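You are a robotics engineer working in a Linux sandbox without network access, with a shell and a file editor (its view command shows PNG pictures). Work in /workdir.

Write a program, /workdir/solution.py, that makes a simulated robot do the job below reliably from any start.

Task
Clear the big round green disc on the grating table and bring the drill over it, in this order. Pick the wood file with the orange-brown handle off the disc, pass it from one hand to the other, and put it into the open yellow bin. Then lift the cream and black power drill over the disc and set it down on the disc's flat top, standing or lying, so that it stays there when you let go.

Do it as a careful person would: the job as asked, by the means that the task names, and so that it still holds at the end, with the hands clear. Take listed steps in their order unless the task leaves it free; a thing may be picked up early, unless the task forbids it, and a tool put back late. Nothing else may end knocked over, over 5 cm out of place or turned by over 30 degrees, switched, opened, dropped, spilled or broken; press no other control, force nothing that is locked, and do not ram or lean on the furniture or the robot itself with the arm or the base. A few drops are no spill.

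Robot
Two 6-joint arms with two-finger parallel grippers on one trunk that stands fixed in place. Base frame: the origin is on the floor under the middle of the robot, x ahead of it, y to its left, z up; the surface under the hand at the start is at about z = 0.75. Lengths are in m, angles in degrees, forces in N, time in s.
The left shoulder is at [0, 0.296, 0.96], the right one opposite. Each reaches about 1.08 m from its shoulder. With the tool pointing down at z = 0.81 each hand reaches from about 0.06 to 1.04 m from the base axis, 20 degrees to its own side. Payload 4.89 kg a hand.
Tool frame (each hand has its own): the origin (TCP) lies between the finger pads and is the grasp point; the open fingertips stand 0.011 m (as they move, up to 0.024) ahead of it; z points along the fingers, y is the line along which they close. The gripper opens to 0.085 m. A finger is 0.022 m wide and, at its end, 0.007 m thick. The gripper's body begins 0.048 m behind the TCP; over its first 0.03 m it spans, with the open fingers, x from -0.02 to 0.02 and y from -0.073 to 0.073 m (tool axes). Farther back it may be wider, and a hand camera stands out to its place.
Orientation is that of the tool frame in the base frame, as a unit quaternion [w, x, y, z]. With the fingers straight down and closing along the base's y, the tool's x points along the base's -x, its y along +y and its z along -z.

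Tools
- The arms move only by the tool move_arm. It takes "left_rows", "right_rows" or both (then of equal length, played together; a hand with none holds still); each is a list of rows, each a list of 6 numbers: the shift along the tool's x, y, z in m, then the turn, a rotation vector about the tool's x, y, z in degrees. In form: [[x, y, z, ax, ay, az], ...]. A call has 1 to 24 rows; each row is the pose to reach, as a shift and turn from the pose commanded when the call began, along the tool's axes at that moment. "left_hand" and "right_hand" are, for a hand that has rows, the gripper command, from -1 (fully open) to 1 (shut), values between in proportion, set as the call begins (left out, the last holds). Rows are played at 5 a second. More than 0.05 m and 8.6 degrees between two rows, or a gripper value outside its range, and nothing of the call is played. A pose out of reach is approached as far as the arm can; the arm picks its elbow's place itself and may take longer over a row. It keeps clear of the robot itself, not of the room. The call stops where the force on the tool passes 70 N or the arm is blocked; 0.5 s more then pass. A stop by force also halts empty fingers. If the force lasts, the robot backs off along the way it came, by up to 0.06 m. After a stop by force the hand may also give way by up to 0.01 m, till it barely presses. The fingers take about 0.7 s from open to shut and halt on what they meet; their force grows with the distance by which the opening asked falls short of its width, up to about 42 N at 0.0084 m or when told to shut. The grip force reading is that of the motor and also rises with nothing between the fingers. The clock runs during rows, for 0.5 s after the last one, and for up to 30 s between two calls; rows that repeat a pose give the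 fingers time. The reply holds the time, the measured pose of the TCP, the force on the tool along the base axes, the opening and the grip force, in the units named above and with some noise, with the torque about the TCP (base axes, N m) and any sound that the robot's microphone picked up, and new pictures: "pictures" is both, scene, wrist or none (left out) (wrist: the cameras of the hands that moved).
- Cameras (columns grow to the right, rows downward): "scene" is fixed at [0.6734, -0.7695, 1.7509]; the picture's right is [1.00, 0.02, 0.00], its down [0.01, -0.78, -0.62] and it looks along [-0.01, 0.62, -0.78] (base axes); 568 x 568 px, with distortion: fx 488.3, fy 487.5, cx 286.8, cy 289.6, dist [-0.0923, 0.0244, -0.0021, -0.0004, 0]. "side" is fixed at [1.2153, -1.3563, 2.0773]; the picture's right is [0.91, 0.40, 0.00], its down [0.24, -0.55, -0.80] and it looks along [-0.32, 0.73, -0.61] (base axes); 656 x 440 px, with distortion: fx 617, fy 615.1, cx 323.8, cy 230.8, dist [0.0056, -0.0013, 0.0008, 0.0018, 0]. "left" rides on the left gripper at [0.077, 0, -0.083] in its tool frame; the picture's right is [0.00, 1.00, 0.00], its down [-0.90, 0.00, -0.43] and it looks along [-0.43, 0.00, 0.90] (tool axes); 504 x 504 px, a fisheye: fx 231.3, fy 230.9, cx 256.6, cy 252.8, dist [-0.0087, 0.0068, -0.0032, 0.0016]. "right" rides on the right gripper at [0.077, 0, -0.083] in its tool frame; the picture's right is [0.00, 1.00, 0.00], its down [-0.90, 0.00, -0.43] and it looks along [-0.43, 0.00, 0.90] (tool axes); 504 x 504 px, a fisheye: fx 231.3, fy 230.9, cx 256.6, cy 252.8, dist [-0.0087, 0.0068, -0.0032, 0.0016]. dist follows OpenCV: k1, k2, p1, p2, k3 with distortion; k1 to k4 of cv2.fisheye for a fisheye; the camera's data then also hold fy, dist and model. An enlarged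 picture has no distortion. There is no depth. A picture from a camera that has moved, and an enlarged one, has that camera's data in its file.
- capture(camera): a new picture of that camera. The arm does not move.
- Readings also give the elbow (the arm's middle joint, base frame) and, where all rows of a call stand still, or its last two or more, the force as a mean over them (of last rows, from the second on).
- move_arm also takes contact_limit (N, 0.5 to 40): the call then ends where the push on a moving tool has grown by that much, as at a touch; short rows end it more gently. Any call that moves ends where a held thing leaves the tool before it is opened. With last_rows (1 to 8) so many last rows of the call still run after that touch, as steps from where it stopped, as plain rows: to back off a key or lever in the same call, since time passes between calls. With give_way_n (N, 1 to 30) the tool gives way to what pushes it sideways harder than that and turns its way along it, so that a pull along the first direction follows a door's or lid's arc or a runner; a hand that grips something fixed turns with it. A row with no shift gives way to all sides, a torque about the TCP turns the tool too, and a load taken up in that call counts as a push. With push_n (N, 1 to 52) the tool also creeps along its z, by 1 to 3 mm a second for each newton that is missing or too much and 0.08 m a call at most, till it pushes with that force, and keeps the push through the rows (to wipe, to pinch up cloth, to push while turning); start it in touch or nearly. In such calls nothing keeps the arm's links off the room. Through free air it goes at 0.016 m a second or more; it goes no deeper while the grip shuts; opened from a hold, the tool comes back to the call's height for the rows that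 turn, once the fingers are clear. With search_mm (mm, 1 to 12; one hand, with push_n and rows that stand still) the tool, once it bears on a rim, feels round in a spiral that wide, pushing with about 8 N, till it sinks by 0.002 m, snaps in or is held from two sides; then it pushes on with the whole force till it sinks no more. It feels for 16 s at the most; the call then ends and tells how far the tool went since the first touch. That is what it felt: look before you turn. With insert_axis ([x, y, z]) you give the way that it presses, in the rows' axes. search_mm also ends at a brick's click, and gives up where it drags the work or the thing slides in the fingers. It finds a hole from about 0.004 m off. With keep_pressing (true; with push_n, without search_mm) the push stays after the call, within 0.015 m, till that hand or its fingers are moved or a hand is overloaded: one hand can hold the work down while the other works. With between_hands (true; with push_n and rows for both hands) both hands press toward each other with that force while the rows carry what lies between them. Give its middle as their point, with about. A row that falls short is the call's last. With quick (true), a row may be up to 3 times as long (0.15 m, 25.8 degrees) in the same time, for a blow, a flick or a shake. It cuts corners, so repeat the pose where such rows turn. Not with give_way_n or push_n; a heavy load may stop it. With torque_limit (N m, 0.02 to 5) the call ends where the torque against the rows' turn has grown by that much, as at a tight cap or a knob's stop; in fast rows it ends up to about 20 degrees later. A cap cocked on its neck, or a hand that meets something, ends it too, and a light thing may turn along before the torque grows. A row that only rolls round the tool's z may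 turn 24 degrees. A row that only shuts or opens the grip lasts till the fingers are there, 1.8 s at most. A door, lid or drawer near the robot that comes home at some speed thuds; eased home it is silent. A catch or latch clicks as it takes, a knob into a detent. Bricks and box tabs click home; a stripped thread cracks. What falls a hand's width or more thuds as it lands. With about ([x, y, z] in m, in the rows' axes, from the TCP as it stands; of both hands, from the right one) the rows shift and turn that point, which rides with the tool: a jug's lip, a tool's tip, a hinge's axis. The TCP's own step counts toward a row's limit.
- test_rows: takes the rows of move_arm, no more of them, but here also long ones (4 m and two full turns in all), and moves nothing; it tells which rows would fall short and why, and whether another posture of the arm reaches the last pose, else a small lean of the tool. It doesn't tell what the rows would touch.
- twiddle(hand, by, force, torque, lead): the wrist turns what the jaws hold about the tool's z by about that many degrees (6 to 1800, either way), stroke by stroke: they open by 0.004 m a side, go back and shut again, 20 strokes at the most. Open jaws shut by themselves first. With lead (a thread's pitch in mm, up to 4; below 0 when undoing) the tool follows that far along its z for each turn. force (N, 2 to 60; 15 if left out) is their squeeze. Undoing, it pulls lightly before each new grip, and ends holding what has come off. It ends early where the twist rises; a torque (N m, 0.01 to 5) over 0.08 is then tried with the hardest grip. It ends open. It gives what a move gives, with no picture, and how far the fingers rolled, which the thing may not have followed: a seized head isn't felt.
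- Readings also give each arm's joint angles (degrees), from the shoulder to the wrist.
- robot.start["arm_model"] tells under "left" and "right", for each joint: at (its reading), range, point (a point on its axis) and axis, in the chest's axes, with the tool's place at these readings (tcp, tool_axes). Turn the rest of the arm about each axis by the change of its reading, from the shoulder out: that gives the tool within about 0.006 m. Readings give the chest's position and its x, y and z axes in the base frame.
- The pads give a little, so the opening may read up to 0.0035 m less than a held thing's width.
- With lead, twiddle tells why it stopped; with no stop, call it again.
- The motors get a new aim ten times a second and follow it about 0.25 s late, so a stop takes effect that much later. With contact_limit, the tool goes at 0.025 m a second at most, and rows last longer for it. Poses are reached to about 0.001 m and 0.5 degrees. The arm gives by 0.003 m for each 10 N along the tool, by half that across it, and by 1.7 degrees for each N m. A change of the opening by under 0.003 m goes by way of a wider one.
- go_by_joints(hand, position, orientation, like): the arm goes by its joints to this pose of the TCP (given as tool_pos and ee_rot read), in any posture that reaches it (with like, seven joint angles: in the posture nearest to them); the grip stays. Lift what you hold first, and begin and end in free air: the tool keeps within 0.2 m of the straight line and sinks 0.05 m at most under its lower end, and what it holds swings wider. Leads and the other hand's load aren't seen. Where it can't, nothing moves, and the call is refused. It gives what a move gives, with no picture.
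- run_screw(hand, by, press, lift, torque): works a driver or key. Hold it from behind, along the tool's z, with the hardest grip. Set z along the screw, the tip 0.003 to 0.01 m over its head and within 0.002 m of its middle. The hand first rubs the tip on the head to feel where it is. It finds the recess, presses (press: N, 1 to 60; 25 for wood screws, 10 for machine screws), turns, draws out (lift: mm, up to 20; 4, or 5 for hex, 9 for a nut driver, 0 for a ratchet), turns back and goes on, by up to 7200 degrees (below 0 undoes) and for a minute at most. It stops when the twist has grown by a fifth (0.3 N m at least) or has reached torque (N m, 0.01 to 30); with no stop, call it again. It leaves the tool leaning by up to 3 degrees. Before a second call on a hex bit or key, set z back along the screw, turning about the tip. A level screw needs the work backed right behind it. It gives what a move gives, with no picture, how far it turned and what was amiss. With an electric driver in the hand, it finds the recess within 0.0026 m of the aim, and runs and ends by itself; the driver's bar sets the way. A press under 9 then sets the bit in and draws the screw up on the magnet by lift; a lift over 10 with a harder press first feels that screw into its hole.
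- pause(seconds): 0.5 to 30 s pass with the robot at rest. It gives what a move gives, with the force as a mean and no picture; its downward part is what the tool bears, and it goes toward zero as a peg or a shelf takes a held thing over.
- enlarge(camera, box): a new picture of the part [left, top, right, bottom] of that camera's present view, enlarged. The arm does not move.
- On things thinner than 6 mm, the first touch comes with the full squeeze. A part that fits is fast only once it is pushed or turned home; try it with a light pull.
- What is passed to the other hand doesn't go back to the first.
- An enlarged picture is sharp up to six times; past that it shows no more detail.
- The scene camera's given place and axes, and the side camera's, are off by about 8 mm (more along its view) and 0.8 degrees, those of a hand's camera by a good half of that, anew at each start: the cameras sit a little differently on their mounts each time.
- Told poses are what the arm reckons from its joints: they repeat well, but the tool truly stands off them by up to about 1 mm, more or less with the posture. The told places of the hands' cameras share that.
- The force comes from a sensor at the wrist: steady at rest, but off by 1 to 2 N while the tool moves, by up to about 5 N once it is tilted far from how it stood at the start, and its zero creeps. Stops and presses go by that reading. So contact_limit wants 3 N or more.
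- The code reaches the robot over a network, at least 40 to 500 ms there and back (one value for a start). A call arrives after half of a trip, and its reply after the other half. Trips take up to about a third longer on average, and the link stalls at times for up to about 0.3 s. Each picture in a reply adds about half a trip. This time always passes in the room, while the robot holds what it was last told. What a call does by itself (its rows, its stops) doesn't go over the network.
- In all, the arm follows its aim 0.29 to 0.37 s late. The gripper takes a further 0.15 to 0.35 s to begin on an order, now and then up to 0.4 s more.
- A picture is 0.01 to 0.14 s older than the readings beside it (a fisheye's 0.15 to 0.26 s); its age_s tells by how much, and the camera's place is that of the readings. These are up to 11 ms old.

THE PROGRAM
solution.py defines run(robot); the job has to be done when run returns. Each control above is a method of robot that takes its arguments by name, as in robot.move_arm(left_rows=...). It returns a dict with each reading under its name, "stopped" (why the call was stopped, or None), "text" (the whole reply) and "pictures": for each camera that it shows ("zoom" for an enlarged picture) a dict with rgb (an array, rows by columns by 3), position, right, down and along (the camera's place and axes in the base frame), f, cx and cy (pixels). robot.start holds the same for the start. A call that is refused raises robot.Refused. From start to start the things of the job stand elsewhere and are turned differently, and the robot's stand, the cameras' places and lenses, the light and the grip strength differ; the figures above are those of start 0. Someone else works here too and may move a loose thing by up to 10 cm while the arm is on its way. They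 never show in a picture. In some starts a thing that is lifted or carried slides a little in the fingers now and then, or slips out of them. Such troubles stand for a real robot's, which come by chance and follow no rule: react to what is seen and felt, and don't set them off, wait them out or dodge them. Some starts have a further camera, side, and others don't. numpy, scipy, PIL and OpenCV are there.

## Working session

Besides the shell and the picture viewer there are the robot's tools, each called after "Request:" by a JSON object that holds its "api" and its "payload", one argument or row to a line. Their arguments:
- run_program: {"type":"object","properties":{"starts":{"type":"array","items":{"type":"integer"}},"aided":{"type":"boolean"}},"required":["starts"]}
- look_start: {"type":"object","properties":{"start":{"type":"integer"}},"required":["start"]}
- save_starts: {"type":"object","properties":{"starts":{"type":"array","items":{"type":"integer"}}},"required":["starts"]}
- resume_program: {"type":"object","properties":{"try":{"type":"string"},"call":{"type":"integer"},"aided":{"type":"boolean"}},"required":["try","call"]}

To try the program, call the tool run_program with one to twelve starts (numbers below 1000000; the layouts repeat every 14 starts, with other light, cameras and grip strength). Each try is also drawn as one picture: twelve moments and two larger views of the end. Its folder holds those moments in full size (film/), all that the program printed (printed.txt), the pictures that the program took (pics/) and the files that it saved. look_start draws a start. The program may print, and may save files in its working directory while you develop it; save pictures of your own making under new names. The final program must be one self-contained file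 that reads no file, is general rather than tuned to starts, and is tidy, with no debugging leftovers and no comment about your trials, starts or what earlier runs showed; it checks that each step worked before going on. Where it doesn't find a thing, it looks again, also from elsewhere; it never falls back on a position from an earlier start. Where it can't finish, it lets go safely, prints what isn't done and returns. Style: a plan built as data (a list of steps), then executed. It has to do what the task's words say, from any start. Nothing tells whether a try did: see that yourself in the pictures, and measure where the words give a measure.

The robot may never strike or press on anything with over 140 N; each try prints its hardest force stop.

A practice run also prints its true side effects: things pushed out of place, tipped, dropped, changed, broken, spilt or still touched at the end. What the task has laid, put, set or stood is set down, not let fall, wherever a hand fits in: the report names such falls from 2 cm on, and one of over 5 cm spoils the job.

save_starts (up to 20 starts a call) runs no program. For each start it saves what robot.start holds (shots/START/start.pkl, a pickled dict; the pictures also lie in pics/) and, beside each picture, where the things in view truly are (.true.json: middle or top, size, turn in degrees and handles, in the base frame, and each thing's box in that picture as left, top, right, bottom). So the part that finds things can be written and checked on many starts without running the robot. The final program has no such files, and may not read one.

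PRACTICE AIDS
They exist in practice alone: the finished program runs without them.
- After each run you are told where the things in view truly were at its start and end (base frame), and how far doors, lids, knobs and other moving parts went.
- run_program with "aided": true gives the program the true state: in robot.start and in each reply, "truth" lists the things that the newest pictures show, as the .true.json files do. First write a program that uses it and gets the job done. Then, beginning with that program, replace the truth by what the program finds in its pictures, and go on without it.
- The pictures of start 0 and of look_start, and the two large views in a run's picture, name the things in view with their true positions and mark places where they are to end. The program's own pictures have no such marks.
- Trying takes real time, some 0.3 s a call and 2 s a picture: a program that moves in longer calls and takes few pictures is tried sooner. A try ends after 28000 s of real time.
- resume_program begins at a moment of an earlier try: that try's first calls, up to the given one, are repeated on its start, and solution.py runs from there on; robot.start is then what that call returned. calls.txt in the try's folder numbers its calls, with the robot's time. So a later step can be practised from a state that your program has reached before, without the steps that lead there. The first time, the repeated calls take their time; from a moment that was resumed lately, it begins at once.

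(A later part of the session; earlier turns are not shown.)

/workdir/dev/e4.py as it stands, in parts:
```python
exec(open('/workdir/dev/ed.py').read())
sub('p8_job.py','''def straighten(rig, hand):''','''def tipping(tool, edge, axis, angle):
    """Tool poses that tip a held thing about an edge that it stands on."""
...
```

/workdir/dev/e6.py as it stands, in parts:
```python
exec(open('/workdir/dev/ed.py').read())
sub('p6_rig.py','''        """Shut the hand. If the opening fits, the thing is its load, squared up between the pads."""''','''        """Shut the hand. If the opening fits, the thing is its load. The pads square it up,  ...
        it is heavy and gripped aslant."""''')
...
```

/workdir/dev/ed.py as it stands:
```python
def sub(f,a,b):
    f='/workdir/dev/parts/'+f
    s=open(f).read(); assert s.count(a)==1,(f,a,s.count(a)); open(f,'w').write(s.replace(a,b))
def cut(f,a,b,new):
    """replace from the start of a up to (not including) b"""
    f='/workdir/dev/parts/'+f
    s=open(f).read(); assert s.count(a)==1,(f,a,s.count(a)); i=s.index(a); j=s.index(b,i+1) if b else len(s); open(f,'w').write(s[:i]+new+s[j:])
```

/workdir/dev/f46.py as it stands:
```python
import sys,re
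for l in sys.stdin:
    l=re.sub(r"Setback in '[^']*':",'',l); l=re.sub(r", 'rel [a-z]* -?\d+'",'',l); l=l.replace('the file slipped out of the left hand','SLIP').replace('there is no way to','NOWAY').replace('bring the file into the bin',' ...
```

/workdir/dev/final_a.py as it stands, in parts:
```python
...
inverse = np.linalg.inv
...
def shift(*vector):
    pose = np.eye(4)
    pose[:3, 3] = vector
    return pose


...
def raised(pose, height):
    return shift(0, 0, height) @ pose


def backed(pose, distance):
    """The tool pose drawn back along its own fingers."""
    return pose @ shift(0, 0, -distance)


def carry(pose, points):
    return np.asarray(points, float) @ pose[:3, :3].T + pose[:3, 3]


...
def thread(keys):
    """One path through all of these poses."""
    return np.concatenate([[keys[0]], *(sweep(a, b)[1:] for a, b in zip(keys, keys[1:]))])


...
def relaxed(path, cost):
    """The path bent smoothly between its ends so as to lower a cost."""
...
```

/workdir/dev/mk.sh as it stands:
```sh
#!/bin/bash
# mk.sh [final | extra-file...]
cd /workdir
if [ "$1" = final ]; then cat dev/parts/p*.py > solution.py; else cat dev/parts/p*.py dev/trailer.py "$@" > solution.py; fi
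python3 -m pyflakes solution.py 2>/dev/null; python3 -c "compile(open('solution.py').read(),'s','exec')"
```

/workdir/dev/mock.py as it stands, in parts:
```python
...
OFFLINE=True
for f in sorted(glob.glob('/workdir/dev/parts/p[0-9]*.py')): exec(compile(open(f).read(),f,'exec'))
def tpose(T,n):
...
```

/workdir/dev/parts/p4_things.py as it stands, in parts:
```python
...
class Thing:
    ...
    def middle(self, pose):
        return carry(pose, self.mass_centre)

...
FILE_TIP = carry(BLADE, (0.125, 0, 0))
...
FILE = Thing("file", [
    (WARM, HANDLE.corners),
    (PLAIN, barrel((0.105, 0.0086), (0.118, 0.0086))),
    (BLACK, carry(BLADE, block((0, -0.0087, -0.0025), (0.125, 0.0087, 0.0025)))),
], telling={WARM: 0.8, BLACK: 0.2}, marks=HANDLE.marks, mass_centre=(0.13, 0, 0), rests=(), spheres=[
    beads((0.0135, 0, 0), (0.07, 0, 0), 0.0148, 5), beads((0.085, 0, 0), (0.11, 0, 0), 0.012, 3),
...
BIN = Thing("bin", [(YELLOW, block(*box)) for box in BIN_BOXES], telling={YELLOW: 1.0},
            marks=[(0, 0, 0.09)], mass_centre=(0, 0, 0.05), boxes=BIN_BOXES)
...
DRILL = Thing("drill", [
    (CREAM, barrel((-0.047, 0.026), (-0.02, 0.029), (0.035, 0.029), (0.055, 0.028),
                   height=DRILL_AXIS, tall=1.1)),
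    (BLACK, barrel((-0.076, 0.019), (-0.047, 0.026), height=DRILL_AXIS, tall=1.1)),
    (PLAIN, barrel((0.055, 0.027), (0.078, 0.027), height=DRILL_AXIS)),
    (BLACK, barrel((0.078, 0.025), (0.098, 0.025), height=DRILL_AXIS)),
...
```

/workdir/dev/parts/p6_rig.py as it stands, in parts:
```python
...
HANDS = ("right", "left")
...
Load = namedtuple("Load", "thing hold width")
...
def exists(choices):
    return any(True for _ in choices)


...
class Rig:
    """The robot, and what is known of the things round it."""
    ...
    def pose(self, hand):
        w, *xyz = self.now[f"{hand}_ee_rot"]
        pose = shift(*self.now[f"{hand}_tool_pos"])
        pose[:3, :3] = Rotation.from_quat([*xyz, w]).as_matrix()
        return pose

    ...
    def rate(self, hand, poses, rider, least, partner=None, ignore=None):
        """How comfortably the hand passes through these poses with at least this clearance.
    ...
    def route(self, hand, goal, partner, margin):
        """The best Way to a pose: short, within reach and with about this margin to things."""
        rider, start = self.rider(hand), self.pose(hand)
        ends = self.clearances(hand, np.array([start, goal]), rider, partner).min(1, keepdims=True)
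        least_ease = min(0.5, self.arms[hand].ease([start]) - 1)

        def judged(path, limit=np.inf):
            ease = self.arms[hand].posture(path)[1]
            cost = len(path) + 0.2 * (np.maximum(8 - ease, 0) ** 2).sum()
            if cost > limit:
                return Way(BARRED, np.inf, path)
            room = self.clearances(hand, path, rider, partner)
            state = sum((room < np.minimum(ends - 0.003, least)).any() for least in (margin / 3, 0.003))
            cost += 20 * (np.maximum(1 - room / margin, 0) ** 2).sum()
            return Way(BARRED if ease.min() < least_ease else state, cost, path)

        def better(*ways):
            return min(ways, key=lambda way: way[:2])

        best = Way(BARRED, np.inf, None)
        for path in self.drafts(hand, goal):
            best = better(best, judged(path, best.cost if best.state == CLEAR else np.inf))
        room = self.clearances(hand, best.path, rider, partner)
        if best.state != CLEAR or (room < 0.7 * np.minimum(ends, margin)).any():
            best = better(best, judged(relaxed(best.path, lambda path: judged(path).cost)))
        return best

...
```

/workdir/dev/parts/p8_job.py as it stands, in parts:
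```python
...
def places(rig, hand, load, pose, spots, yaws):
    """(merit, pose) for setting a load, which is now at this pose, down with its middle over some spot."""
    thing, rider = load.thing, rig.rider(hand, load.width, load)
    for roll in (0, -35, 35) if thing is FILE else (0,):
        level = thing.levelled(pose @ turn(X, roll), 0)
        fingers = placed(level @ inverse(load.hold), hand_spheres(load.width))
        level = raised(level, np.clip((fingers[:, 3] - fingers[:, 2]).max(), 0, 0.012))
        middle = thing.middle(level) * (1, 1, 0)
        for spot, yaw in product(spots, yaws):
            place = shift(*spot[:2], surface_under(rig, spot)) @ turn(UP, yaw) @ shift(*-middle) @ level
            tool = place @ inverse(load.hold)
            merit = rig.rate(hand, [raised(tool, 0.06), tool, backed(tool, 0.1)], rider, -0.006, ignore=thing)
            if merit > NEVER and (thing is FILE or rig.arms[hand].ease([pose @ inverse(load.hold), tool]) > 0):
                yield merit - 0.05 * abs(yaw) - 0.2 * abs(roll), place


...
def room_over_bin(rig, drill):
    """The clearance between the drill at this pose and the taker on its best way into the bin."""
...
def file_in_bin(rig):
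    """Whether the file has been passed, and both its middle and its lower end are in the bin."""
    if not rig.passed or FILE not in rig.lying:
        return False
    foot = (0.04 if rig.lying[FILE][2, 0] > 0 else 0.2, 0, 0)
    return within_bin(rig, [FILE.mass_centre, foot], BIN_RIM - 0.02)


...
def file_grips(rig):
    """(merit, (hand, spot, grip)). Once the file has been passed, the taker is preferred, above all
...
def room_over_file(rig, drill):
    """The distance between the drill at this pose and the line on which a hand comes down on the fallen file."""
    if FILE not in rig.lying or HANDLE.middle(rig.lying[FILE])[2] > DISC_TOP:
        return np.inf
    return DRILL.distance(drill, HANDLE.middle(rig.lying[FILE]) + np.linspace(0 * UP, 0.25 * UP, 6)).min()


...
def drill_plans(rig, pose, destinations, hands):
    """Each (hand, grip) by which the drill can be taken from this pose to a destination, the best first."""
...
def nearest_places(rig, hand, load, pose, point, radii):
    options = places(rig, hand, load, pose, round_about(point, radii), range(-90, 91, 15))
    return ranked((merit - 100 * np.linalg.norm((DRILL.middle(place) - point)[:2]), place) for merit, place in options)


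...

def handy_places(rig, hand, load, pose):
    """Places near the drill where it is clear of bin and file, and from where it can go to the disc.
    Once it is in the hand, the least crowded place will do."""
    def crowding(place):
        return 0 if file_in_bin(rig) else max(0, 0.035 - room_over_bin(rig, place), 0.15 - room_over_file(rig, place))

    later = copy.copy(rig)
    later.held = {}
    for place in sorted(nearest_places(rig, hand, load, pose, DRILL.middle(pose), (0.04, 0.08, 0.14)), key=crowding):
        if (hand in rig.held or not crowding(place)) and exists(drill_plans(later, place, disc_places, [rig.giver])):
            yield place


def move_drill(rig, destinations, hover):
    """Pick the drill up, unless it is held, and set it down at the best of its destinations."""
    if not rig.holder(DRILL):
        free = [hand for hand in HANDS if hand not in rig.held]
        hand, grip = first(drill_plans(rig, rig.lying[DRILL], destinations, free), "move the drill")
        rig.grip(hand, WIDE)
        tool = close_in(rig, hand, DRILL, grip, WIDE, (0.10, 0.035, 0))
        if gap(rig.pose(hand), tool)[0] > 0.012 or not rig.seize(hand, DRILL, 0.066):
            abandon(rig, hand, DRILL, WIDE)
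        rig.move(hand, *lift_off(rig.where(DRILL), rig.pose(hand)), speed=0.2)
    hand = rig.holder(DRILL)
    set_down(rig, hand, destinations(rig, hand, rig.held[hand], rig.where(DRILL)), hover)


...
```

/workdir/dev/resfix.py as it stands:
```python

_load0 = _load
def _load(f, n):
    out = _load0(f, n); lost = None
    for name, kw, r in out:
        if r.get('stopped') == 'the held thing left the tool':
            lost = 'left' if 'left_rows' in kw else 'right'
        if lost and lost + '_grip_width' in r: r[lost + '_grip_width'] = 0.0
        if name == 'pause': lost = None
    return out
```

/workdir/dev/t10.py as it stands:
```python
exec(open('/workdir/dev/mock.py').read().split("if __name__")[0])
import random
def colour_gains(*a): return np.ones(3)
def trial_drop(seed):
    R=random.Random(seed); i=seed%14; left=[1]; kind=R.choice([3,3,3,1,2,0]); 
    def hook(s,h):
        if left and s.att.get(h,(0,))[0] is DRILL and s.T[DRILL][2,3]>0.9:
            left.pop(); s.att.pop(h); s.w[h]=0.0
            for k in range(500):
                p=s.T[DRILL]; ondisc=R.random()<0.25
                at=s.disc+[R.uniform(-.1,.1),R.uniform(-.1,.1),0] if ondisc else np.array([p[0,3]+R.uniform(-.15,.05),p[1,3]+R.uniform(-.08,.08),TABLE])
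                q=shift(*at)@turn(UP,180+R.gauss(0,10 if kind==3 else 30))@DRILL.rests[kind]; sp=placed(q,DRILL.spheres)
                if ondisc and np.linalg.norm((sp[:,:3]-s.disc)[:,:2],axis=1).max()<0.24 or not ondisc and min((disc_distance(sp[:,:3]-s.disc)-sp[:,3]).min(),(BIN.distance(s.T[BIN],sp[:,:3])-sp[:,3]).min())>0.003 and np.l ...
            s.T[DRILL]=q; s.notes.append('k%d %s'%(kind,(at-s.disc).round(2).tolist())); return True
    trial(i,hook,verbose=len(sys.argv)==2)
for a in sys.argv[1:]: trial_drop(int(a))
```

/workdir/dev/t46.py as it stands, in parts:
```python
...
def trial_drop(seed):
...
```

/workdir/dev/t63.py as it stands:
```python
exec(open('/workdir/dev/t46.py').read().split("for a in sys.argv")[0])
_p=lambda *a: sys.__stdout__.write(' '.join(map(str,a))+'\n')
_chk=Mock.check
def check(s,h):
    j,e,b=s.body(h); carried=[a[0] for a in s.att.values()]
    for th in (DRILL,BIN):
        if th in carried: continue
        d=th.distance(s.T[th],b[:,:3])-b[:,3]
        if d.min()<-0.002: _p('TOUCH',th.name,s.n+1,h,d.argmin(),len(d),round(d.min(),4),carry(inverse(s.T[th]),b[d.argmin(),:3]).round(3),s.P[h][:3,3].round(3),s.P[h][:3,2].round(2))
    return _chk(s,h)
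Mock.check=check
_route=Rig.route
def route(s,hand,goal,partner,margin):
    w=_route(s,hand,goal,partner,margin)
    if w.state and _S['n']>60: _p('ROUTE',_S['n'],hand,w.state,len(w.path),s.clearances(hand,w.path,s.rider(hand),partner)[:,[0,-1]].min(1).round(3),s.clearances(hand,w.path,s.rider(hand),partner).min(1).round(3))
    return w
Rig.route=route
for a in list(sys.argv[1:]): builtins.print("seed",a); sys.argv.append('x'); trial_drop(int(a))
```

```bash
cd /workdir; python3 - <<'E'
exec(open('/workdir/dev/ed.py').read())
sub('p6_rig.py','judged(relaxed(best.path, lambda path: judged(path).cost)))','judged(thread(relaxed(best.path, lambda path: judged(path).cost))))')
sub('p8_job.py','''            merit = rig.rate(hand, [raised(tool, 0.06), tool, backed(tool, 0.1)], rider, -0.006, ignore=thing)
''','''            poses = [raised(tool, 0.06), raised(tool, 0.008), backed(tool, 0.1)]
            merit = rig.rate(hand, poses, rider, 0.002, ignore=thing)
''')
E
(python3 dev/t63.py 28 > /tmp/a.txt 2>&1 & python3 dev/t63.py 8 > /tmp/b.txt 2>&1; wait); cut -c1-200 /tmp/a.txt | tail -30; cut -c1-200 /tmp/b.txt | tail -10
```

```text
seed 28
ROUTE 79 left 2 30 [0.049 0.01  0.005 0.033] [ 0.049  0.01  -0.005  0.033]
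ROUTE 79 left 2 65 [0.05  0.01  0.005 0.033] [ 0.05   0.01  -0.009  0.033]
ROUTE 79 left 2 65 [0.05  0.01  0.005 0.033] [ 0.05   0.01  -0.009  0.033]
ROUTE 79 left 2 83 [0.049 0.01  0.005 0.033] [ 0.049 -0.004  0.005  0.029]
ROUTE 79 left 2 69 [0.05  0.01  0.005 0.033] [ 0.05  -0.003  0.005  0.029]
ROUTE 79 left 2 85 [0.05  0.01  0.005 0.033] [ 0.05  -0.004  0.005  0.029]
ROUTE 79 left 2 50 [0.05  0.01  0.005 0.033] [ 0.05   0.01  -0.009  0.033]
ROUTE 79 left 2 58 [0.049 0.01  0.005 0.033] [ 0.049  0.01  -0.009  0.033]
ROUTE 79 left 2 74 [0.05  0.01  0.005 0.033] [ 0.05   0.01  -0.014  0.028]
ROUTE 79 left 2 78 [0.049 0.01  0.005 0.033] [ 0.049 -0.004  0.005  0.029]
ROUTE 79 left 2 55 [0.05  0.01  0.005 0.033] [ 0.05   0.01  -0.009  0.033]
ROUTE 79 left 2 71 [0.049 0.01  0.005 0.033] [ 0.049 -0.003  0.005  0.029]
ROUTE 79 left 2 70 [0.049 0.01  0.005 0.033] [ 0.049 -0.004  0.005  0.032]
ROUTE 79 left 2 28 [0.049 0.01  0.005 0.033] [ 0.049  0.01  -0.001  0.033]
ROUTE 79 left 2 86 [0.049 0.01  0.005 0.033] [ 0.049 -0.013  0.005  0.033]
ROUTE 79 left 2 78 [0.05  0.01  0.005 0.033] [ 0.05  -0.005  0.005  0.031]
ROUTE 79 left 2 70 [0.049 0.01  0.005 0.033] [ 0.049 -0.012  0.005  0.033]
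ROUTE 79 left 2 87 [0.049 0.01  0.005 0.033] [ 0.049 -0.004  0.005  0.029]
0 t293 cpu140 calls147 pics57  ease6@83 disc-3@140 arm14@51 file6@120 bin2@117 drill5@70 ['[0.69, 0.18] gaps [133, 6, 121]', 'rel file -1', 'rel file -1', 'rel file 8', 'rel drill -5'] [" Setback in '
seed 8
8 t306 cpu25 calls150 pics57  ease7@78 disc-3@143 arm14@49 file5@123 bin0@123 drill10@107 ['[0.87, 0.1] gaps [167, 49, 36]', 'rel drill -5', 'rel file -1', 'rel file 8', 'rel drill -5'] [" Setback in 
```

```bash
cd /workdir; (python3 dev/mock.py 0 1 2 3 4 5 6 > /tmp/m_b0.txt 2>&1 & python3 dev/mock.py 7 8 9 10 11 12 13 > /tmp/m_b1.txt 2>&1; wait); cat /tmp/m_b0.txt /tmp/m_b1.txt | cut -c1-160; tail -5 dev/t10.py | cut -c1-300
```

```text
0 t191 cpu6 calls96 pics41  ease18@82 disc-3@89 arm14@51 file8@67 bin2@64 drill12@78 ['rel file 9', 'rel drill -5'] []
1 t194 cpu6 calls97 pics41  ease15@84 disc-3@90 arm14@53 file8@69 bin2@66 drill12@80 ['rel file 9', 'rel drill -5'] []
2 t194 cpu6 calls96 pics41  ease18@84 disc-3@90 arm14@51 file8@67 bin1@66 drill12@80 ['rel file 9', 'rel drill -5'] []
3 t196 cpu6 calls96 pics41  ease10@3 disc-3@89 arm14@51 file8@68 bin2@65 drill12@79 ['rel file 9', 'rel drill -5'] []
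4 t186 cpu6 calls95 pics41  ease13@3 disc-3@88 arm14@52 file8@67 bin2@64 drill12@78 ['rel file 9', 'rel drill -5'] []
5 t242 cpu19 calls117 pics47 ROOM ease8@47 disc-3@110 arm14@72 file8@88 bin2@85 drill8@51 ['rel drill -5', 'rel file 9', 'rel drill -5'] []
6 t196 cpu6 calls94 pics40  ease14@77 disc-3@87 arm14@50 file8@66 bin2@63 drill12@77 ['rel file 9', 'rel drill -5'] []
7 t191 cpu6 calls95 pics41  ease11@3 disc-3@89 arm14@52 file8@68 bin2@65 drill8@90 ['rel file 9', 'rel drill -5'] []
8 t185 cpu6 calls94 pics40  ease14@77 disc-3@87 arm14@49 file8@64 bin1@63 drill12@77 ['rel file 9', 'rel drill -5'] []
9 t183 cpu6 calls94 pics41  ease18@81 disc-3@87 arm14@51 file8@66 bin2@63 drill12@77 ['rel file 9', 'rel drill -5'] []
10 t188 cpu6 calls95 pics41  ease10@3 disc-3@88 arm14@52 file8@67 bin2@64 drill12@78 ['rel file 9', 'rel drill -5'] []
11 t188 cpu6 calls95 pics41  ease18@82 disc-3@88 arm14@52 file8@67 bin1@66 drill12@78 ['rel file 9', 'rel drill -5'] []
12 t191 cpu6 calls95 pics41  ease18@78 disc-3@89 arm14@51 file8@67 bin2@64 drill12@78 ['rel file 9', 'rel drill -5'] []
13 t207 cpu6 calls99 pics41  ease8@89 disc-3@92 arm14@52 file8@69 bin2@66 drill8@93 ['rel file 9', 'rel drill -5'] []
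                q=shift(*at)@turn(UP,180+R.gauss(0,10 if kind==3 else 30))@DRILL.rests[kind]; sp=placed(q,DRILL.spheres)
                if ondisc and np.linalg.norm((sp[:,:3]-s.disc)[:,:2],axis=1).max()<0.24 or not ondisc and min((disc_distance(sp[:,:3]-s.disc)-sp[:,3]).min(),(BIN.distance(s.T[BIN],sp[:,:3])-sp[:,3]).min())>0.003 and np.linalg.norm((at-s.T[BIN][:3,3])[:2])>0.12: break
            s.T[DRILL]=q; s.notes.append('k%d %s'%(kind,(at-s.disc).round(2).tolist())); return True
    trial(i,hook,verbose=len(sys.argv)==2)
for a in sys.argv[1:]: trial_drop(int(a))
```

```bash
cd /workdir; (timeout 570 python3 dev/t46.py $(seq 62 2 120) 2>&1 | python3 dev/f46.py > /tmp/d0.txt & timeout 570 python3 dev/t46.py $(seq 63 2 121) 2>&1 | python3 dev/f46.py > /tmp/d1.txt; wait); cat /tmp/d0.txt /tmp/d1.txt | wc -l;  cat /tmp/d0.txt /tmp/d1.txt | grep -v -E "\[  SLIP(,   NOWAY bin)?\]$" | cut -c1-200; echo; cat /tmp/d0.txt /tmp/d1.txt | grep -E "(bin|drill)-[3-9]" | cut -c1-200
```

```text
60
seed 72 2 t366 cpu28  ease3 disc-3 arm14 file-8 bin2 drill12 ['[0.51, -0.02] gaps [12, 14, 206]', 'shallow22', 'shallow22', 'shallow22'] [  SLIP,   the left hand missed the file,   the left 
seed 106 8 t110 cpu100  ease18 disc2 arm14 file13 bin239 drill100 ['[0.8, -0.08] gaps [40, 162, 41]'] [  SLIP,   NOWAY move the drill,   NOWAY move the drill, ' Not done: pick up the file; p

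seed 101 3 t270 cpu11  ease10 disc-3 arm14 file6 bin1 drill-3 ['[0.75, 0.08] gaps [94, 45, 4]'] [  SLIP,   NOWAY bin]
seed 117 5 t348 cpu33 ROOM ease8 disc-5 arm14 file5 bin-5 drill8 ['rel drill -5', '[0.69, -0.02] gaps [7, 4, 55]'] [  SLIP,   NOWAY bin]
```

```bash
cd /workdir; cat > dev/t64.py <<'E'
exec(open('/workdir/dev/t46.py').read().split("for a in sys.argv")[0])
_p=lambda *a: sys.__stdout__.write(' '.join(map(str,a))+'\n')
_sd=shift_drill
class Stop(BaseException): pass
def shift_drill(rig):
    global RIG
    RIG=rig; raise Stop
try: sys.argv.append('x'); trial_drop(int(sys.argv[1]))
except Stop: pass
sys.stdout=sys.__stdout__
rig=RIG; pose=rig.lying[DRILL]
_p('disc',rig.disc,'drill',pose[:3,3].round(3),pose[:3,0].round(2),'bin',rig.lying[BIN][:3,3],'file',carry(rig.lying[FILE],[(0,0,0),FILE_TIP]).round(3), room_over_file(rig,pose))
def anyp(rig,hand,load,p): yield 1
plans=list(drill_plans(rig,pose,anyp,HANDS)); _p(len(plans),Counter(h for h,_ in plans))
for hand in HANDS:
  for h,grip in [p for p in plans if p[0]==hand][:2]:
    load=Load(DRILL,inverse(grip),0.058); lifted=raised(pose,0.025)
    pl=nearest_places(rig,h,load,lifted,DRILL.middle(lifted),(0.04,0.08,0.14,0.2))
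    sc=sorted(((min(room_over_file(rig,p)-0.15,room_over_bin(rig,p)-0.035),room_over_file(rig,p),room_over_bin(rig,p),*DRILL.middle(p)[:2],math.degrees(math.atan2(p[1,0],p[0,0])),exists(drill_plans(rig,p,disc_places,[rig.giver]))) for p in sorted(pl,key=lambda p:-min(room_over_file(rig,p)-0.15,room_over_bin(rig,p)-0.035))[:12]),reverse=True)
    _p(h,len(pl)); _p(np.array(sc).round(3))
E
python3 dev/t64.py 106 2>&1 | tail -70
```

```text
disc [ 0.764 -0.456  0.997] drill [0.938 0.008 0.75 ] [-1.  0.  0.] bin [0.805 0.214 0.75 ] file [[ 0.926 -0.09   0.764]
 [ 0.681 -0.078  0.752]] 0.056138193802678066
14 Counter({'left': 8, 'right': 6})
right 30
[[ -0.037   0.113   0.033   0.716   0.008 105.      1.   ]
 [ -0.038   0.112   0.045   0.859   0.065 180.      1.   ]
 [ -0.05    0.1     0.056   0.716   0.008 180.      1.   ]
 [ -0.052   0.098   0.044   0.716   0.008 120.      1.   ]
 [ -0.054   0.096   0.073   0.916   0.048 180.      1.   ]
 [ -0.06    0.09    0.06    0.716   0.008 165.      1.   ]
 [ -0.062   0.088   0.05    0.716   0.008 135.      1.   ]
 [ -0.065   0.085   0.057   0.716   0.008 150.      1.   ]
 [ -0.065   0.085   0.074   0.888   0.036 180.      1.   ]
 [ -0.066   0.084   0.048   0.888   0.036 165.      1.   ]
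 [ -0.08    0.07    0.056   0.776   0.008 180.      1.   ]
 [ -0.086   0.064   0.074   0.916   0.008 165.      1.   ]]
right 25
[[ -0.037   0.113   0.033   0.716   0.008 105.      1.   ]
 [ -0.038   0.112   0.045   0.859   0.065 180.      1.   ]
 [ -0.05    0.1     0.056   0.716   0.008 180.      1.   ]
 [ -0.052   0.098   0.044   0.716   0.008 120.      1.   ]
 [ -0.06    0.09    0.06    0.716   0.008 165.      1.   ]
 [ -0.062   0.088   0.05    0.716   0.008 135.      1.   ]
 [ -0.065   0.085   0.057   0.716   0.008 150.      1.   ]
 [ -0.065   0.085   0.074   0.888   0.036 180.      1.   ]
 [ -0.066   0.084   0.048   0.888   0.036 165.      1.   ]
 [ -0.08    0.07    0.056   0.776   0.008 180.      1.   ]
 [ -0.094   0.056   0.109   0.916   0.008 180.      1.   ]
 [ -0.094   0.056   0.101   0.876   0.008 180.      1.   ]]
left 42
[[  -0.006    0.144    0.032    0.716    0.008 -120.       1.   ]
 [  -0.012    0.138    0.032    0.716    0.008 -135.       1.   ]
 [  -0.015    0.135    0.038    0.916    0.088  180.       1.   ]
 [  -0.021    0.129    0.037    0.716    0.008 -150.       1.   ]
 [  -0.022    0.128    0.057    0.916    0.088 -165.       1.   ]
 [  -0.023    0.127    0.064    0.973    0.065  180.       0.   ]
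 [  -0.035    0.115    0.046    0.716    0.008 -165.       1.   ]
 [  -0.038    0.112    0.045    0.859    0.065  180.       1.   ]
 [  -0.04     0.11     0.056    0.859    0.065 -165.       1.   ]
 [  -0.04     0.11     0.069    0.916    0.088 -150.       1.   ]
 [  -0.047    0.103    0.061    0.859    0.065 -150.       1.   ]
 [  -0.05     0.1      0.056    0.716    0.008  180.       1.   ]]
left 93
[[  -0.006    0.144    0.032    0.716    0.008 -120.       1.   ]
 [  -0.012    0.138    0.032    0.716    0.008 -135.       1.   ]
 [  -0.015    0.135    0.038    0.916    0.088  180.       1.   ]
 [  -0.016    0.134    0.022    0.973    0.065  165.       0.   ]
 [  -0.021    0.129    0.037    0.716    0.008 -150.       1.   ]
 [  -0.022    0.128    0.057    0.916    0.088 -165.       1.   ]
 [  -0.023    0.127    0.064    0.973    0.065  180.       0.   ]
 [  -0.035    0.115    0.046    0.716    0.008 -165.       1.   ]
 [  -0.037    0.113    0.033    0.716    0.008  105.       1.   ]
 [  -0.038    0.112    0.045    0.859    0.065  180.       1.   ]
 [  -0.039    0.141   -0.004    0.973    0.065  150.       0.   ]
 [  -0.04     0.11     0.056    0.859    0.065 -165.       1.   ]]
```

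```bash
cd /workdir; python3 - <<'E'
exec(open('/workdir/dev/ed.py').read())
cut('p8_job.py','def handy_places','def move_drill','''def handy_places(rig, hand, load, pose):
    """Places near the drill where it is much less in the way of bin and file, and from where it can
    go to the disc. Once it is in the hand, the least crowded place will do."""
    def crowding(place):
        return 0 if file_in_bin(rig) else max(0, 0.035 - room_over_bin(rig, place), 0.15 - room_over_file(rig, place))

    allowed = np.inf if hand in rig.held else crowding(pose) / 4
    later = copy.copy(rig)
    later.held = {}
    for place in sorted(nearest_places(rig, hand, load, pose, DRILL.middle(pose), (0.04, 0.08, 0.14)), key=crowding):
        if crowding(place) <= allowed and exists(drill_plans(later, place, disc_places, [rig.giver])):
            yield place


''')
E
(python3 dev/t46.py 106 8 59 2>&1 | python3 dev/f46.py & (python3 dev/mock.py 5 13; python3 dev/t46.py 72 36 2>&1 | cut -c1-700); wait)
```

```text
5 t242 cpu22 calls117 pics47 ROOM ease8@47 disc-3@110 arm14@72 file8@88 bin2@85 drill8@51 ['rel drill -5', 'rel file 9', 'rel drill -5'] []
13 t207 cpu7 calls99 pics41  ease8@89 disc-3@92 arm14@52 file8@69 bin2@66 drill8@93 ['rel file 9', 'rel drill -5'] []
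seed 72 2 t366 cpu31 calls175 pics65  ease3@122 disc-3@169 arm14@51 file-8@81 bin2@144 drill12@159 ['[0.51, -0.02] gaps [12, 14, 206]', 'shallow22', 'shallow22', 'shallow22', 'rel file -1', 'rel file 8', 'rel drill -5'] [" Setback in 'put the file into the bin': the file slipped out of the left hand", " Setback in 'pick up the file': the left hand missed the file", " Setback in 'pick up the file': the left hand missed the file", " Setback in 'put the file into the bin': there is no way to bring the file into the bin"]
seed 36 8 t279 cpu28 calls144 pics56 ROOM ease8@131 disc-3@137 arm14@49 file5@117 bin2@114 drill12@83 ['[0.82, 0.09] gaps [185, 15, 41]', 'shallow22', 'rel drill -5', 'rel file -1', 'rel file 8', 'rel drill -5'] [" Setback in 'put the file into the bin': the file slipped out of the left hand", " Setback in 'put the file into the bin': there is no way to bring the file into the bin"]
seed 106 8 t160 cpu91  ease14 disc2 arm14 file13 bin35 drill12 ['[0.8, -0.08] gaps [40, 162, 41]'] [  SLIP,   NOWAY grip the file,   NOWAY move the drill, ' Not done: pick up the file; pass 
seed 8 8 t306 cpu27  ease7 disc-3 arm14 file5 bin0 drill10 ['[0.87, 0.1] gaps [167, 49, 36]'] [  SLIP,   NOWAY bin]
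seed 59 3 t315 cpu33  ease7 disc-3 arm14 file5 bin2 drill12 ['[0.83, 0.14] gaps [184, 29, 34]', 'shallow20'] [  SLIP,   NOWAY bin]
```

```bash
cd /workdir; cat >> dev/t64.py <<'E'
E
cat > dev/t65.py <<'E'
exec(open('/workdir/dev/t64.py').read().split("def anyp")[0])
_cl=Rig.clearances
for drill in (True,False):
  if not drill: rig.lying[DRILL]=shift(0.7,0.7,0.75)
  for pad in (0,0.01,0.017,0.024):
    Rig.clearances=lambda s,h,p,r,pa,ig=None,padding=0:_cl(s,h,p,r,pa,ig,pad if padding else 0)
    g=sorted(((round(m),h,sp.along) for m,(h,sp,_) in file_grips(rig)),reverse=True)
    _p(drill,pad,len(g),g[:4])
E
python3 dev/t65.py 106 2>&1 | tail -12
```

```text
disc [ 0.764 -0.456  0.997] drill [0.938 0.008 0.75 ] [-1.  0.  0.] bin [0.805 0.214 0.75 ] file [[ 0.926 -0.09   0.764]
 [ 0.681 -0.078  0.752]] 0.056138193802678066
True 0 0 []
True 0.01 0 []
True 0.017 0 []
True 0.024 0 []
False 0 13 [(1, 'left', 0.112), (1, 'left', 0.112), (0, 'left', 0.112), (-2, 'left', 0.112)]
False 0.01 13 [(1, 'left', 0.112), (1, 'left', 0.112), (-1, 'left', 0.112), (-3, 'left', 0.112)]
False 0.017 13 [(1, 'left', 0.112), (1, 'left', 0.112), (-3, 'left', 0.112), (-4, 'left', 0.112)]
False 0.024 13 [(1, 'left', 0.112), (1, 'left', 0.112), (-4, 'left', 0.112), (-4, 'left', 0.112)]
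```

```bash
cd /workdir; (timeout 500 python3 dev/t10.py $(seq 0 2 40) 2>&1 | python3 dev/f46.py > /tmp/d0.txt & timeout 500 python3 dev/t10.py $(seq 1 2 41) 2>&1 | python3 dev/f46.py > /tmp/d1.txt; wait); cat /tmp/d0.txt /tmp/d1.txt | sed 's/the drill slipped out of the \(right\|left\) hand/SLIP/' | cut -c1-170
echo "RESUME=('/workdir/runs/020_start96/rec.pkl',65)" > dev/res.py; dev/mk.sh dev/res.py dev/resfix.py
```

```text
0 t229 cpu17  ease14 disc-5 arm14 file8 bin2 drill6 ['rel file 9', 'k1 [0.15, 0.5, -0.25]'] [  SLIP]
2 t284 cpu12  ease8 disc-3 arm14 file8 bin1 drill8 ['rel file 9', 'k3 [0.16, 0.5, -0.25]'] [  SLIP]
4 t284 cpu16  ease13 disc-3 arm14 file8 bin2 drill4 ['rel file 9', 'k3 [0.13, 0.44, -0.25]'] [  SLIP]
6 t225 cpu10  ease14 disc-5 arm14 file8 bin2 drill12 ['rel file 9', 'k2 [0.05, -0.05, 0.0]'] [  SLIP]
8 t173 cpu8  ease14 disc2 arm14 file8 bin1 drill12 ['rel file 9', 'k3 [0.06, 0.39, -0.25]'] [  SLIP,   NOWAY move the drill,   NOWAY move the drill, ' Not 
10 t218 cpu10  ease10 disc-5 arm14 file8 bin2 drill12 ['rel file 9', 'k2 [0.08, 0.01, 0.0]'] [  SLIP]
12 t229 cpu10  ease8 disc-5 arm14 file8 bin2 drill8 ['rel file 9', 'k1 [0.09, 0.42, -0.25]'] [  SLIP]
0 t289 cpu16  ease12 disc-3 arm14 file8 bin2 drill4 ['rel file 9', 'k3 [0.13, 0.44, -0.25]'] [  SLIP]
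2 t286 cpu25  ease13 disc-3 arm14 file8 bin1 drill12 ['rel file 9', 'k3 [0.1, 0.52, -0.25]'] [  SLIP]
4 t225 cpu10  ease11 disc-3 arm14 file8 bin2 drill12 ['rel file 9', 'k3 [0.08, -0.08, 0.0]'] [  SLIP]
6 t246 cpu14  ease14 disc-3 arm14 file8 bin2 drill12 ['rel file 9', 'k0 [0.13, 0.51, -0.25]'] [  SLIP]
8 t277 cpu20  ease12 disc-3 arm14 file8 bin1 drill4 ['rel file 9', 'k3 [0.14, 0.37, -0.25]'] [  SLIP]
10 t230 cpu16  ease10 disc-3 arm14 file8 bin2 drill4 ['rel file 9', 'k0 [0.1, 0.39, -0.25]'] [  SLIP]
12 t240 cpu11  ease11 disc-3 arm14 file8 bin2 drill12 ['rel file 9', 'k0 [0.12, 0.43, -0.25]'] [  SLIP]
0 t254 cpu17  ease6 disc-3 arm14 file8 bin2 drill12 ['rel file 9', 'k3 [0.09, 0.47, -0.25]'] [  SLIP]
2 t223 cpu10  ease18 disc-5 arm14 file8 bin1 drill12 ['rel file 9', 'k2 [0.07, -0.05, 0.0]'] [  SLIP]
4 t252 cpu27  ease5 disc-3 arm14 file8 bin2 drill12 ['rel file 9', 'k3 [0.01, 0.47, -0.25]'] [  SLIP]
6 t230 cpu10  ease14 disc-5 arm14 file8 bin2 drill12 ['rel file 9', 'k2 [0.08, 0.07, 0.0]'] [  SLIP]
8 t276 cpu13  ease9 disc-3 arm14 file8 bin1 drill4 ['rel file 9', 'k3 [0.11, 0.42, -0.25]'] [  SLIP]
10 t238 cpu26  ease10 disc-3 arm14 file8 bin2 drill12 ['rel file 9', 'k0 [0.13, 0.38, -0.25]'] [  SLIP]
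12 t225 cpu11  ease18 disc-5 arm14 file8 bin2 drill12 ['rel file 9', 'k1 [0.06, -0.04, 0.0]'] [  SLIP]
1 t242 cpu25  ease9 disc-3 arm14 file8 bin2 drill12 ['rel file 9', 'k3 [0.12, 0.4, -0.25]'] [  SLIP]
3 t262 cpu15  ease7 disc-3 arm14 file8 bin2 drill12 ['rel file 9', 'k3 [0.01, 0.51, -0.25]'] [  SLIP]
5 t271 cpu24 ROOM ease8 disc-5 arm14 file8 bin2 drill8 ['rel drill -5', 'k2 [0.09, 0.07, 0.0]'] [  SLIP]
7 t185 cpu13  ease11 disc2 arm14 file8 bin2 drill12 ['rel file 9', 'k3 [0.17, 0.39, -0.25]'] [  SLIP,   NOWAY move the drill,   NOWAY move the drill, ' Not
9 t218 cpu15  ease18 disc-5 arm14 file8 bin2 drill6 ['rel file 9', 'k1 [0.04, 0.39, -0.25]'] [  SLIP]
11 t229 cpu15  ease9 disc-5 arm14 file8 bin1 drill12 ['rel file 9', 'k1 [0.15, 0.48, -0.25]'] [  SLIP]
13 t262 cpu11  ease14 disc-3 arm14 file8 bin2 drill4 ['rel file 9', 'k3 [0.17, 0.48, -0.25]'] [  SLIP]
1 t258 cpu28  ease8 disc-3 arm14 file8 bin2 drill12 ['rel file 9', 'k3 [-0.01, 0.39, -0.25]'] [  SLIP]
3 t240 cpu16  ease10 disc-5 arm14 file8 bin2 drill12 ['rel file 9', 'k2 [0.09, 0.45, -0.25]'] [  SLIP]
5 t282 cpu26 ROOM ease8 disc-3 arm14 file8 bin2 drill8 ['rel drill -5', 'k0 [0.08, -0.08, 0.0]'] [  SLIP]
7 t190 cpu15  ease11 disc2 arm14 file8 bin2 drill12 ['rel file 9', 'k3 [0.18, 0.39, -0.25]'] [  SLIP,   NOWAY move the drill,   NOWAY move the drill, ' Not
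9 t248 cpu32  ease8 disc-3 arm14 file8 bin2 drill12 ['rel file 9', 'k3 [-0.0, 0.45, -0.25]'] [  SLIP]
11 t228 cpu16  ease18 disc-5 arm14 file8 bin1 drill6 ['rel file 9', 'k1 [0.15, 0.36, -0.25]'] [  SLIP]
13 t243 cpu11  ease19 disc-3 arm14 file8 bin2 drill4 ['rel file 9', 'k0 [0.04, 0.4, -0.25]'] [  SLIP]
1 t222 cpu10  ease17 disc-5 arm14 file8 bin2 drill12 ['rel file 9', 'k2 [0.09, -0.01, 0.0]'] [  SLIP]
3 t254 cpu29  ease8 disc-3 arm14 file8 bin2 drill12 ['rel file 9', 'k3 [0.02, 0.45, -0.25]'] [  SLIP]
5 t274 cpu24 ROOM ease8 disc-5 arm14 file8 bin2 drill8 ['rel drill -5', 'k2 [0.06, 0.09, 0.0]'] [  SLIP]
7 t225 cpu14  ease9 disc-5 arm14 file8 bin2 drill12 ['rel file 9', 'k2 [0.08, 0.07, 0.0]'] [  SLIP]
9 t230 cpu14  ease18 disc-3 arm14 file8 bin2 drill12 ['rel file 9', 'k0 [0.17, 0.47, -0.25]'] [  SLIP]
11 t254 cpu31  ease8 disc-3 arm14 file8 bin1 drill9 ['rel file 9', 'k3 [-0.01, 0.39, -0.25]'] [  SLIP]
13 t245 cpu21  ease11 disc-5 arm14 file8 bin2 drill8 ['rel file 9', 'k1 [-0.01, 0.36, -0.25]'] [  SLIP]
```

```bash
cd /workdir; mkdir -p /tmp/old; sed 's#/workdir/dev/parts/p#/workdir/dev/parts_bak6/p#' dev/mock.py > /tmp/old/mock.py; sed 's#/workdir/dev/mock.py#/tmp/old/mock.py#' dev/t10.py > /tmp/old/t10.py; python3 /tmp/old/t10.py 8 7 21 2>&1 | python3 dev/f46.py | sed 's/the drill slipped out of the \(right\|left\) hand/SLIP/' | cut -c1-170
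```

```text
8 t173 cpu8  ease14 disc2 arm14 file8 bin1 drill12 ['rel file 9', 'k3 [0.06, 0.39, -0.25]'] [  SLIP,   NOWAY move the drill,   NOWAY move the drill, ' Not 
7 t184 cpu12  ease11 disc2 arm14 file8 bin2 drill12 ['rel file 9', 'k3 [0.17, 0.39, -0.25]'] [  SLIP,   NOWAY move the drill,   NOWAY move the drill, ' Not
7 t189 cpu12  ease11 disc2 arm14 file8 bin2 drill12 ['rel file 9', 'k3 [0.18, 0.39, -0.25]'] [  SLIP,   NOWAY move the drill,   NOWAY move the drill, ' Not
```

Request:
{"api": "resume_program", "payload": {
  "try": "020_start96",
  "call": 66,
  "aided": true
}}

```text
start 96: the program ran to its end; ended at 316 s after 49 calls; force stops 0; side effects: wood file was dropped, not set down; wood file was let fall 32 cm into its place; picture: runs/026_start96/film.png
truly, at the start (base frame, m): wood file middle [0.657, -0.297, 1.012], turned 97.0 degrees; parts bin middle [0.652, 0.221, 0.812], turned -43.0 degrees; power drill middle [0.888, 0.058, 0.888], turned 180.0 degrees; green disc top top [0.714, -0.406, 0.997], turned 0.0 degrees
truly, at the end (base frame, m): wood file middle [0.814, -0.013, 0.76], turned 11.0 degrees; parts bin middle [0.652, 0.221, 0.812], turned -43.0 degrees; power drill middle [0.906, 0.161, 0.888], turned -175.0 degrees; green disc top top [0.714, -0.406, 0.997], turned 0.0 degrees
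truly, parts that move: drill chuck turns from 0 (shut) to 360 (open) degrees: 0 at the start, 0 to 0 on the way, -0 at the end; drill torque collar turns from 0 (shut) to 240 (open) degrees: 240 at the start, 240 to 240 on the way, 240 at the end; drill speed switch slides from 0 (shut) to 12 (open) mm: 0 at the start, 0 to 0 on the way, 0 at the end; drill trigger slides from 0 (shut) to 9 (open) mm: -0 at the start, -0 to -0 on the way, -0 at the end; drill direction switch slides from -5 (shut) to 5 (open) mm: 5 at the start, 5 to 5 on the way, 5 at the end; battery release button turns from 0 (shut) to 12 (open) degrees: -0 at the start, -0 to -0 on the way, -0 at the end
[65] Setback in 'put the file into the bin': the file slipped out of the left hand
[92] Setback in 'pick up the file': there is no way to grip the file
[111] Setback in 'pick up the file': there is no way to grip the file
[111] Setback in 'pick up the file': there is no way to grip the file
[111] Setback in 'pick up the file': there is no way to grip the file
[111] Setback in 'pick up the file': there is no way to grip the file
[111] Setback in 'pick up the file': there is no way to grip the file
[111] Setback in 'pick up the file': there is no way to grip the file
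[111] Setback in 'pick up the file': there is no way to grip the file
[114] Not done: pick up the file; pass the file; put the file into the bin; set the drill on the disc; take the hands away
```

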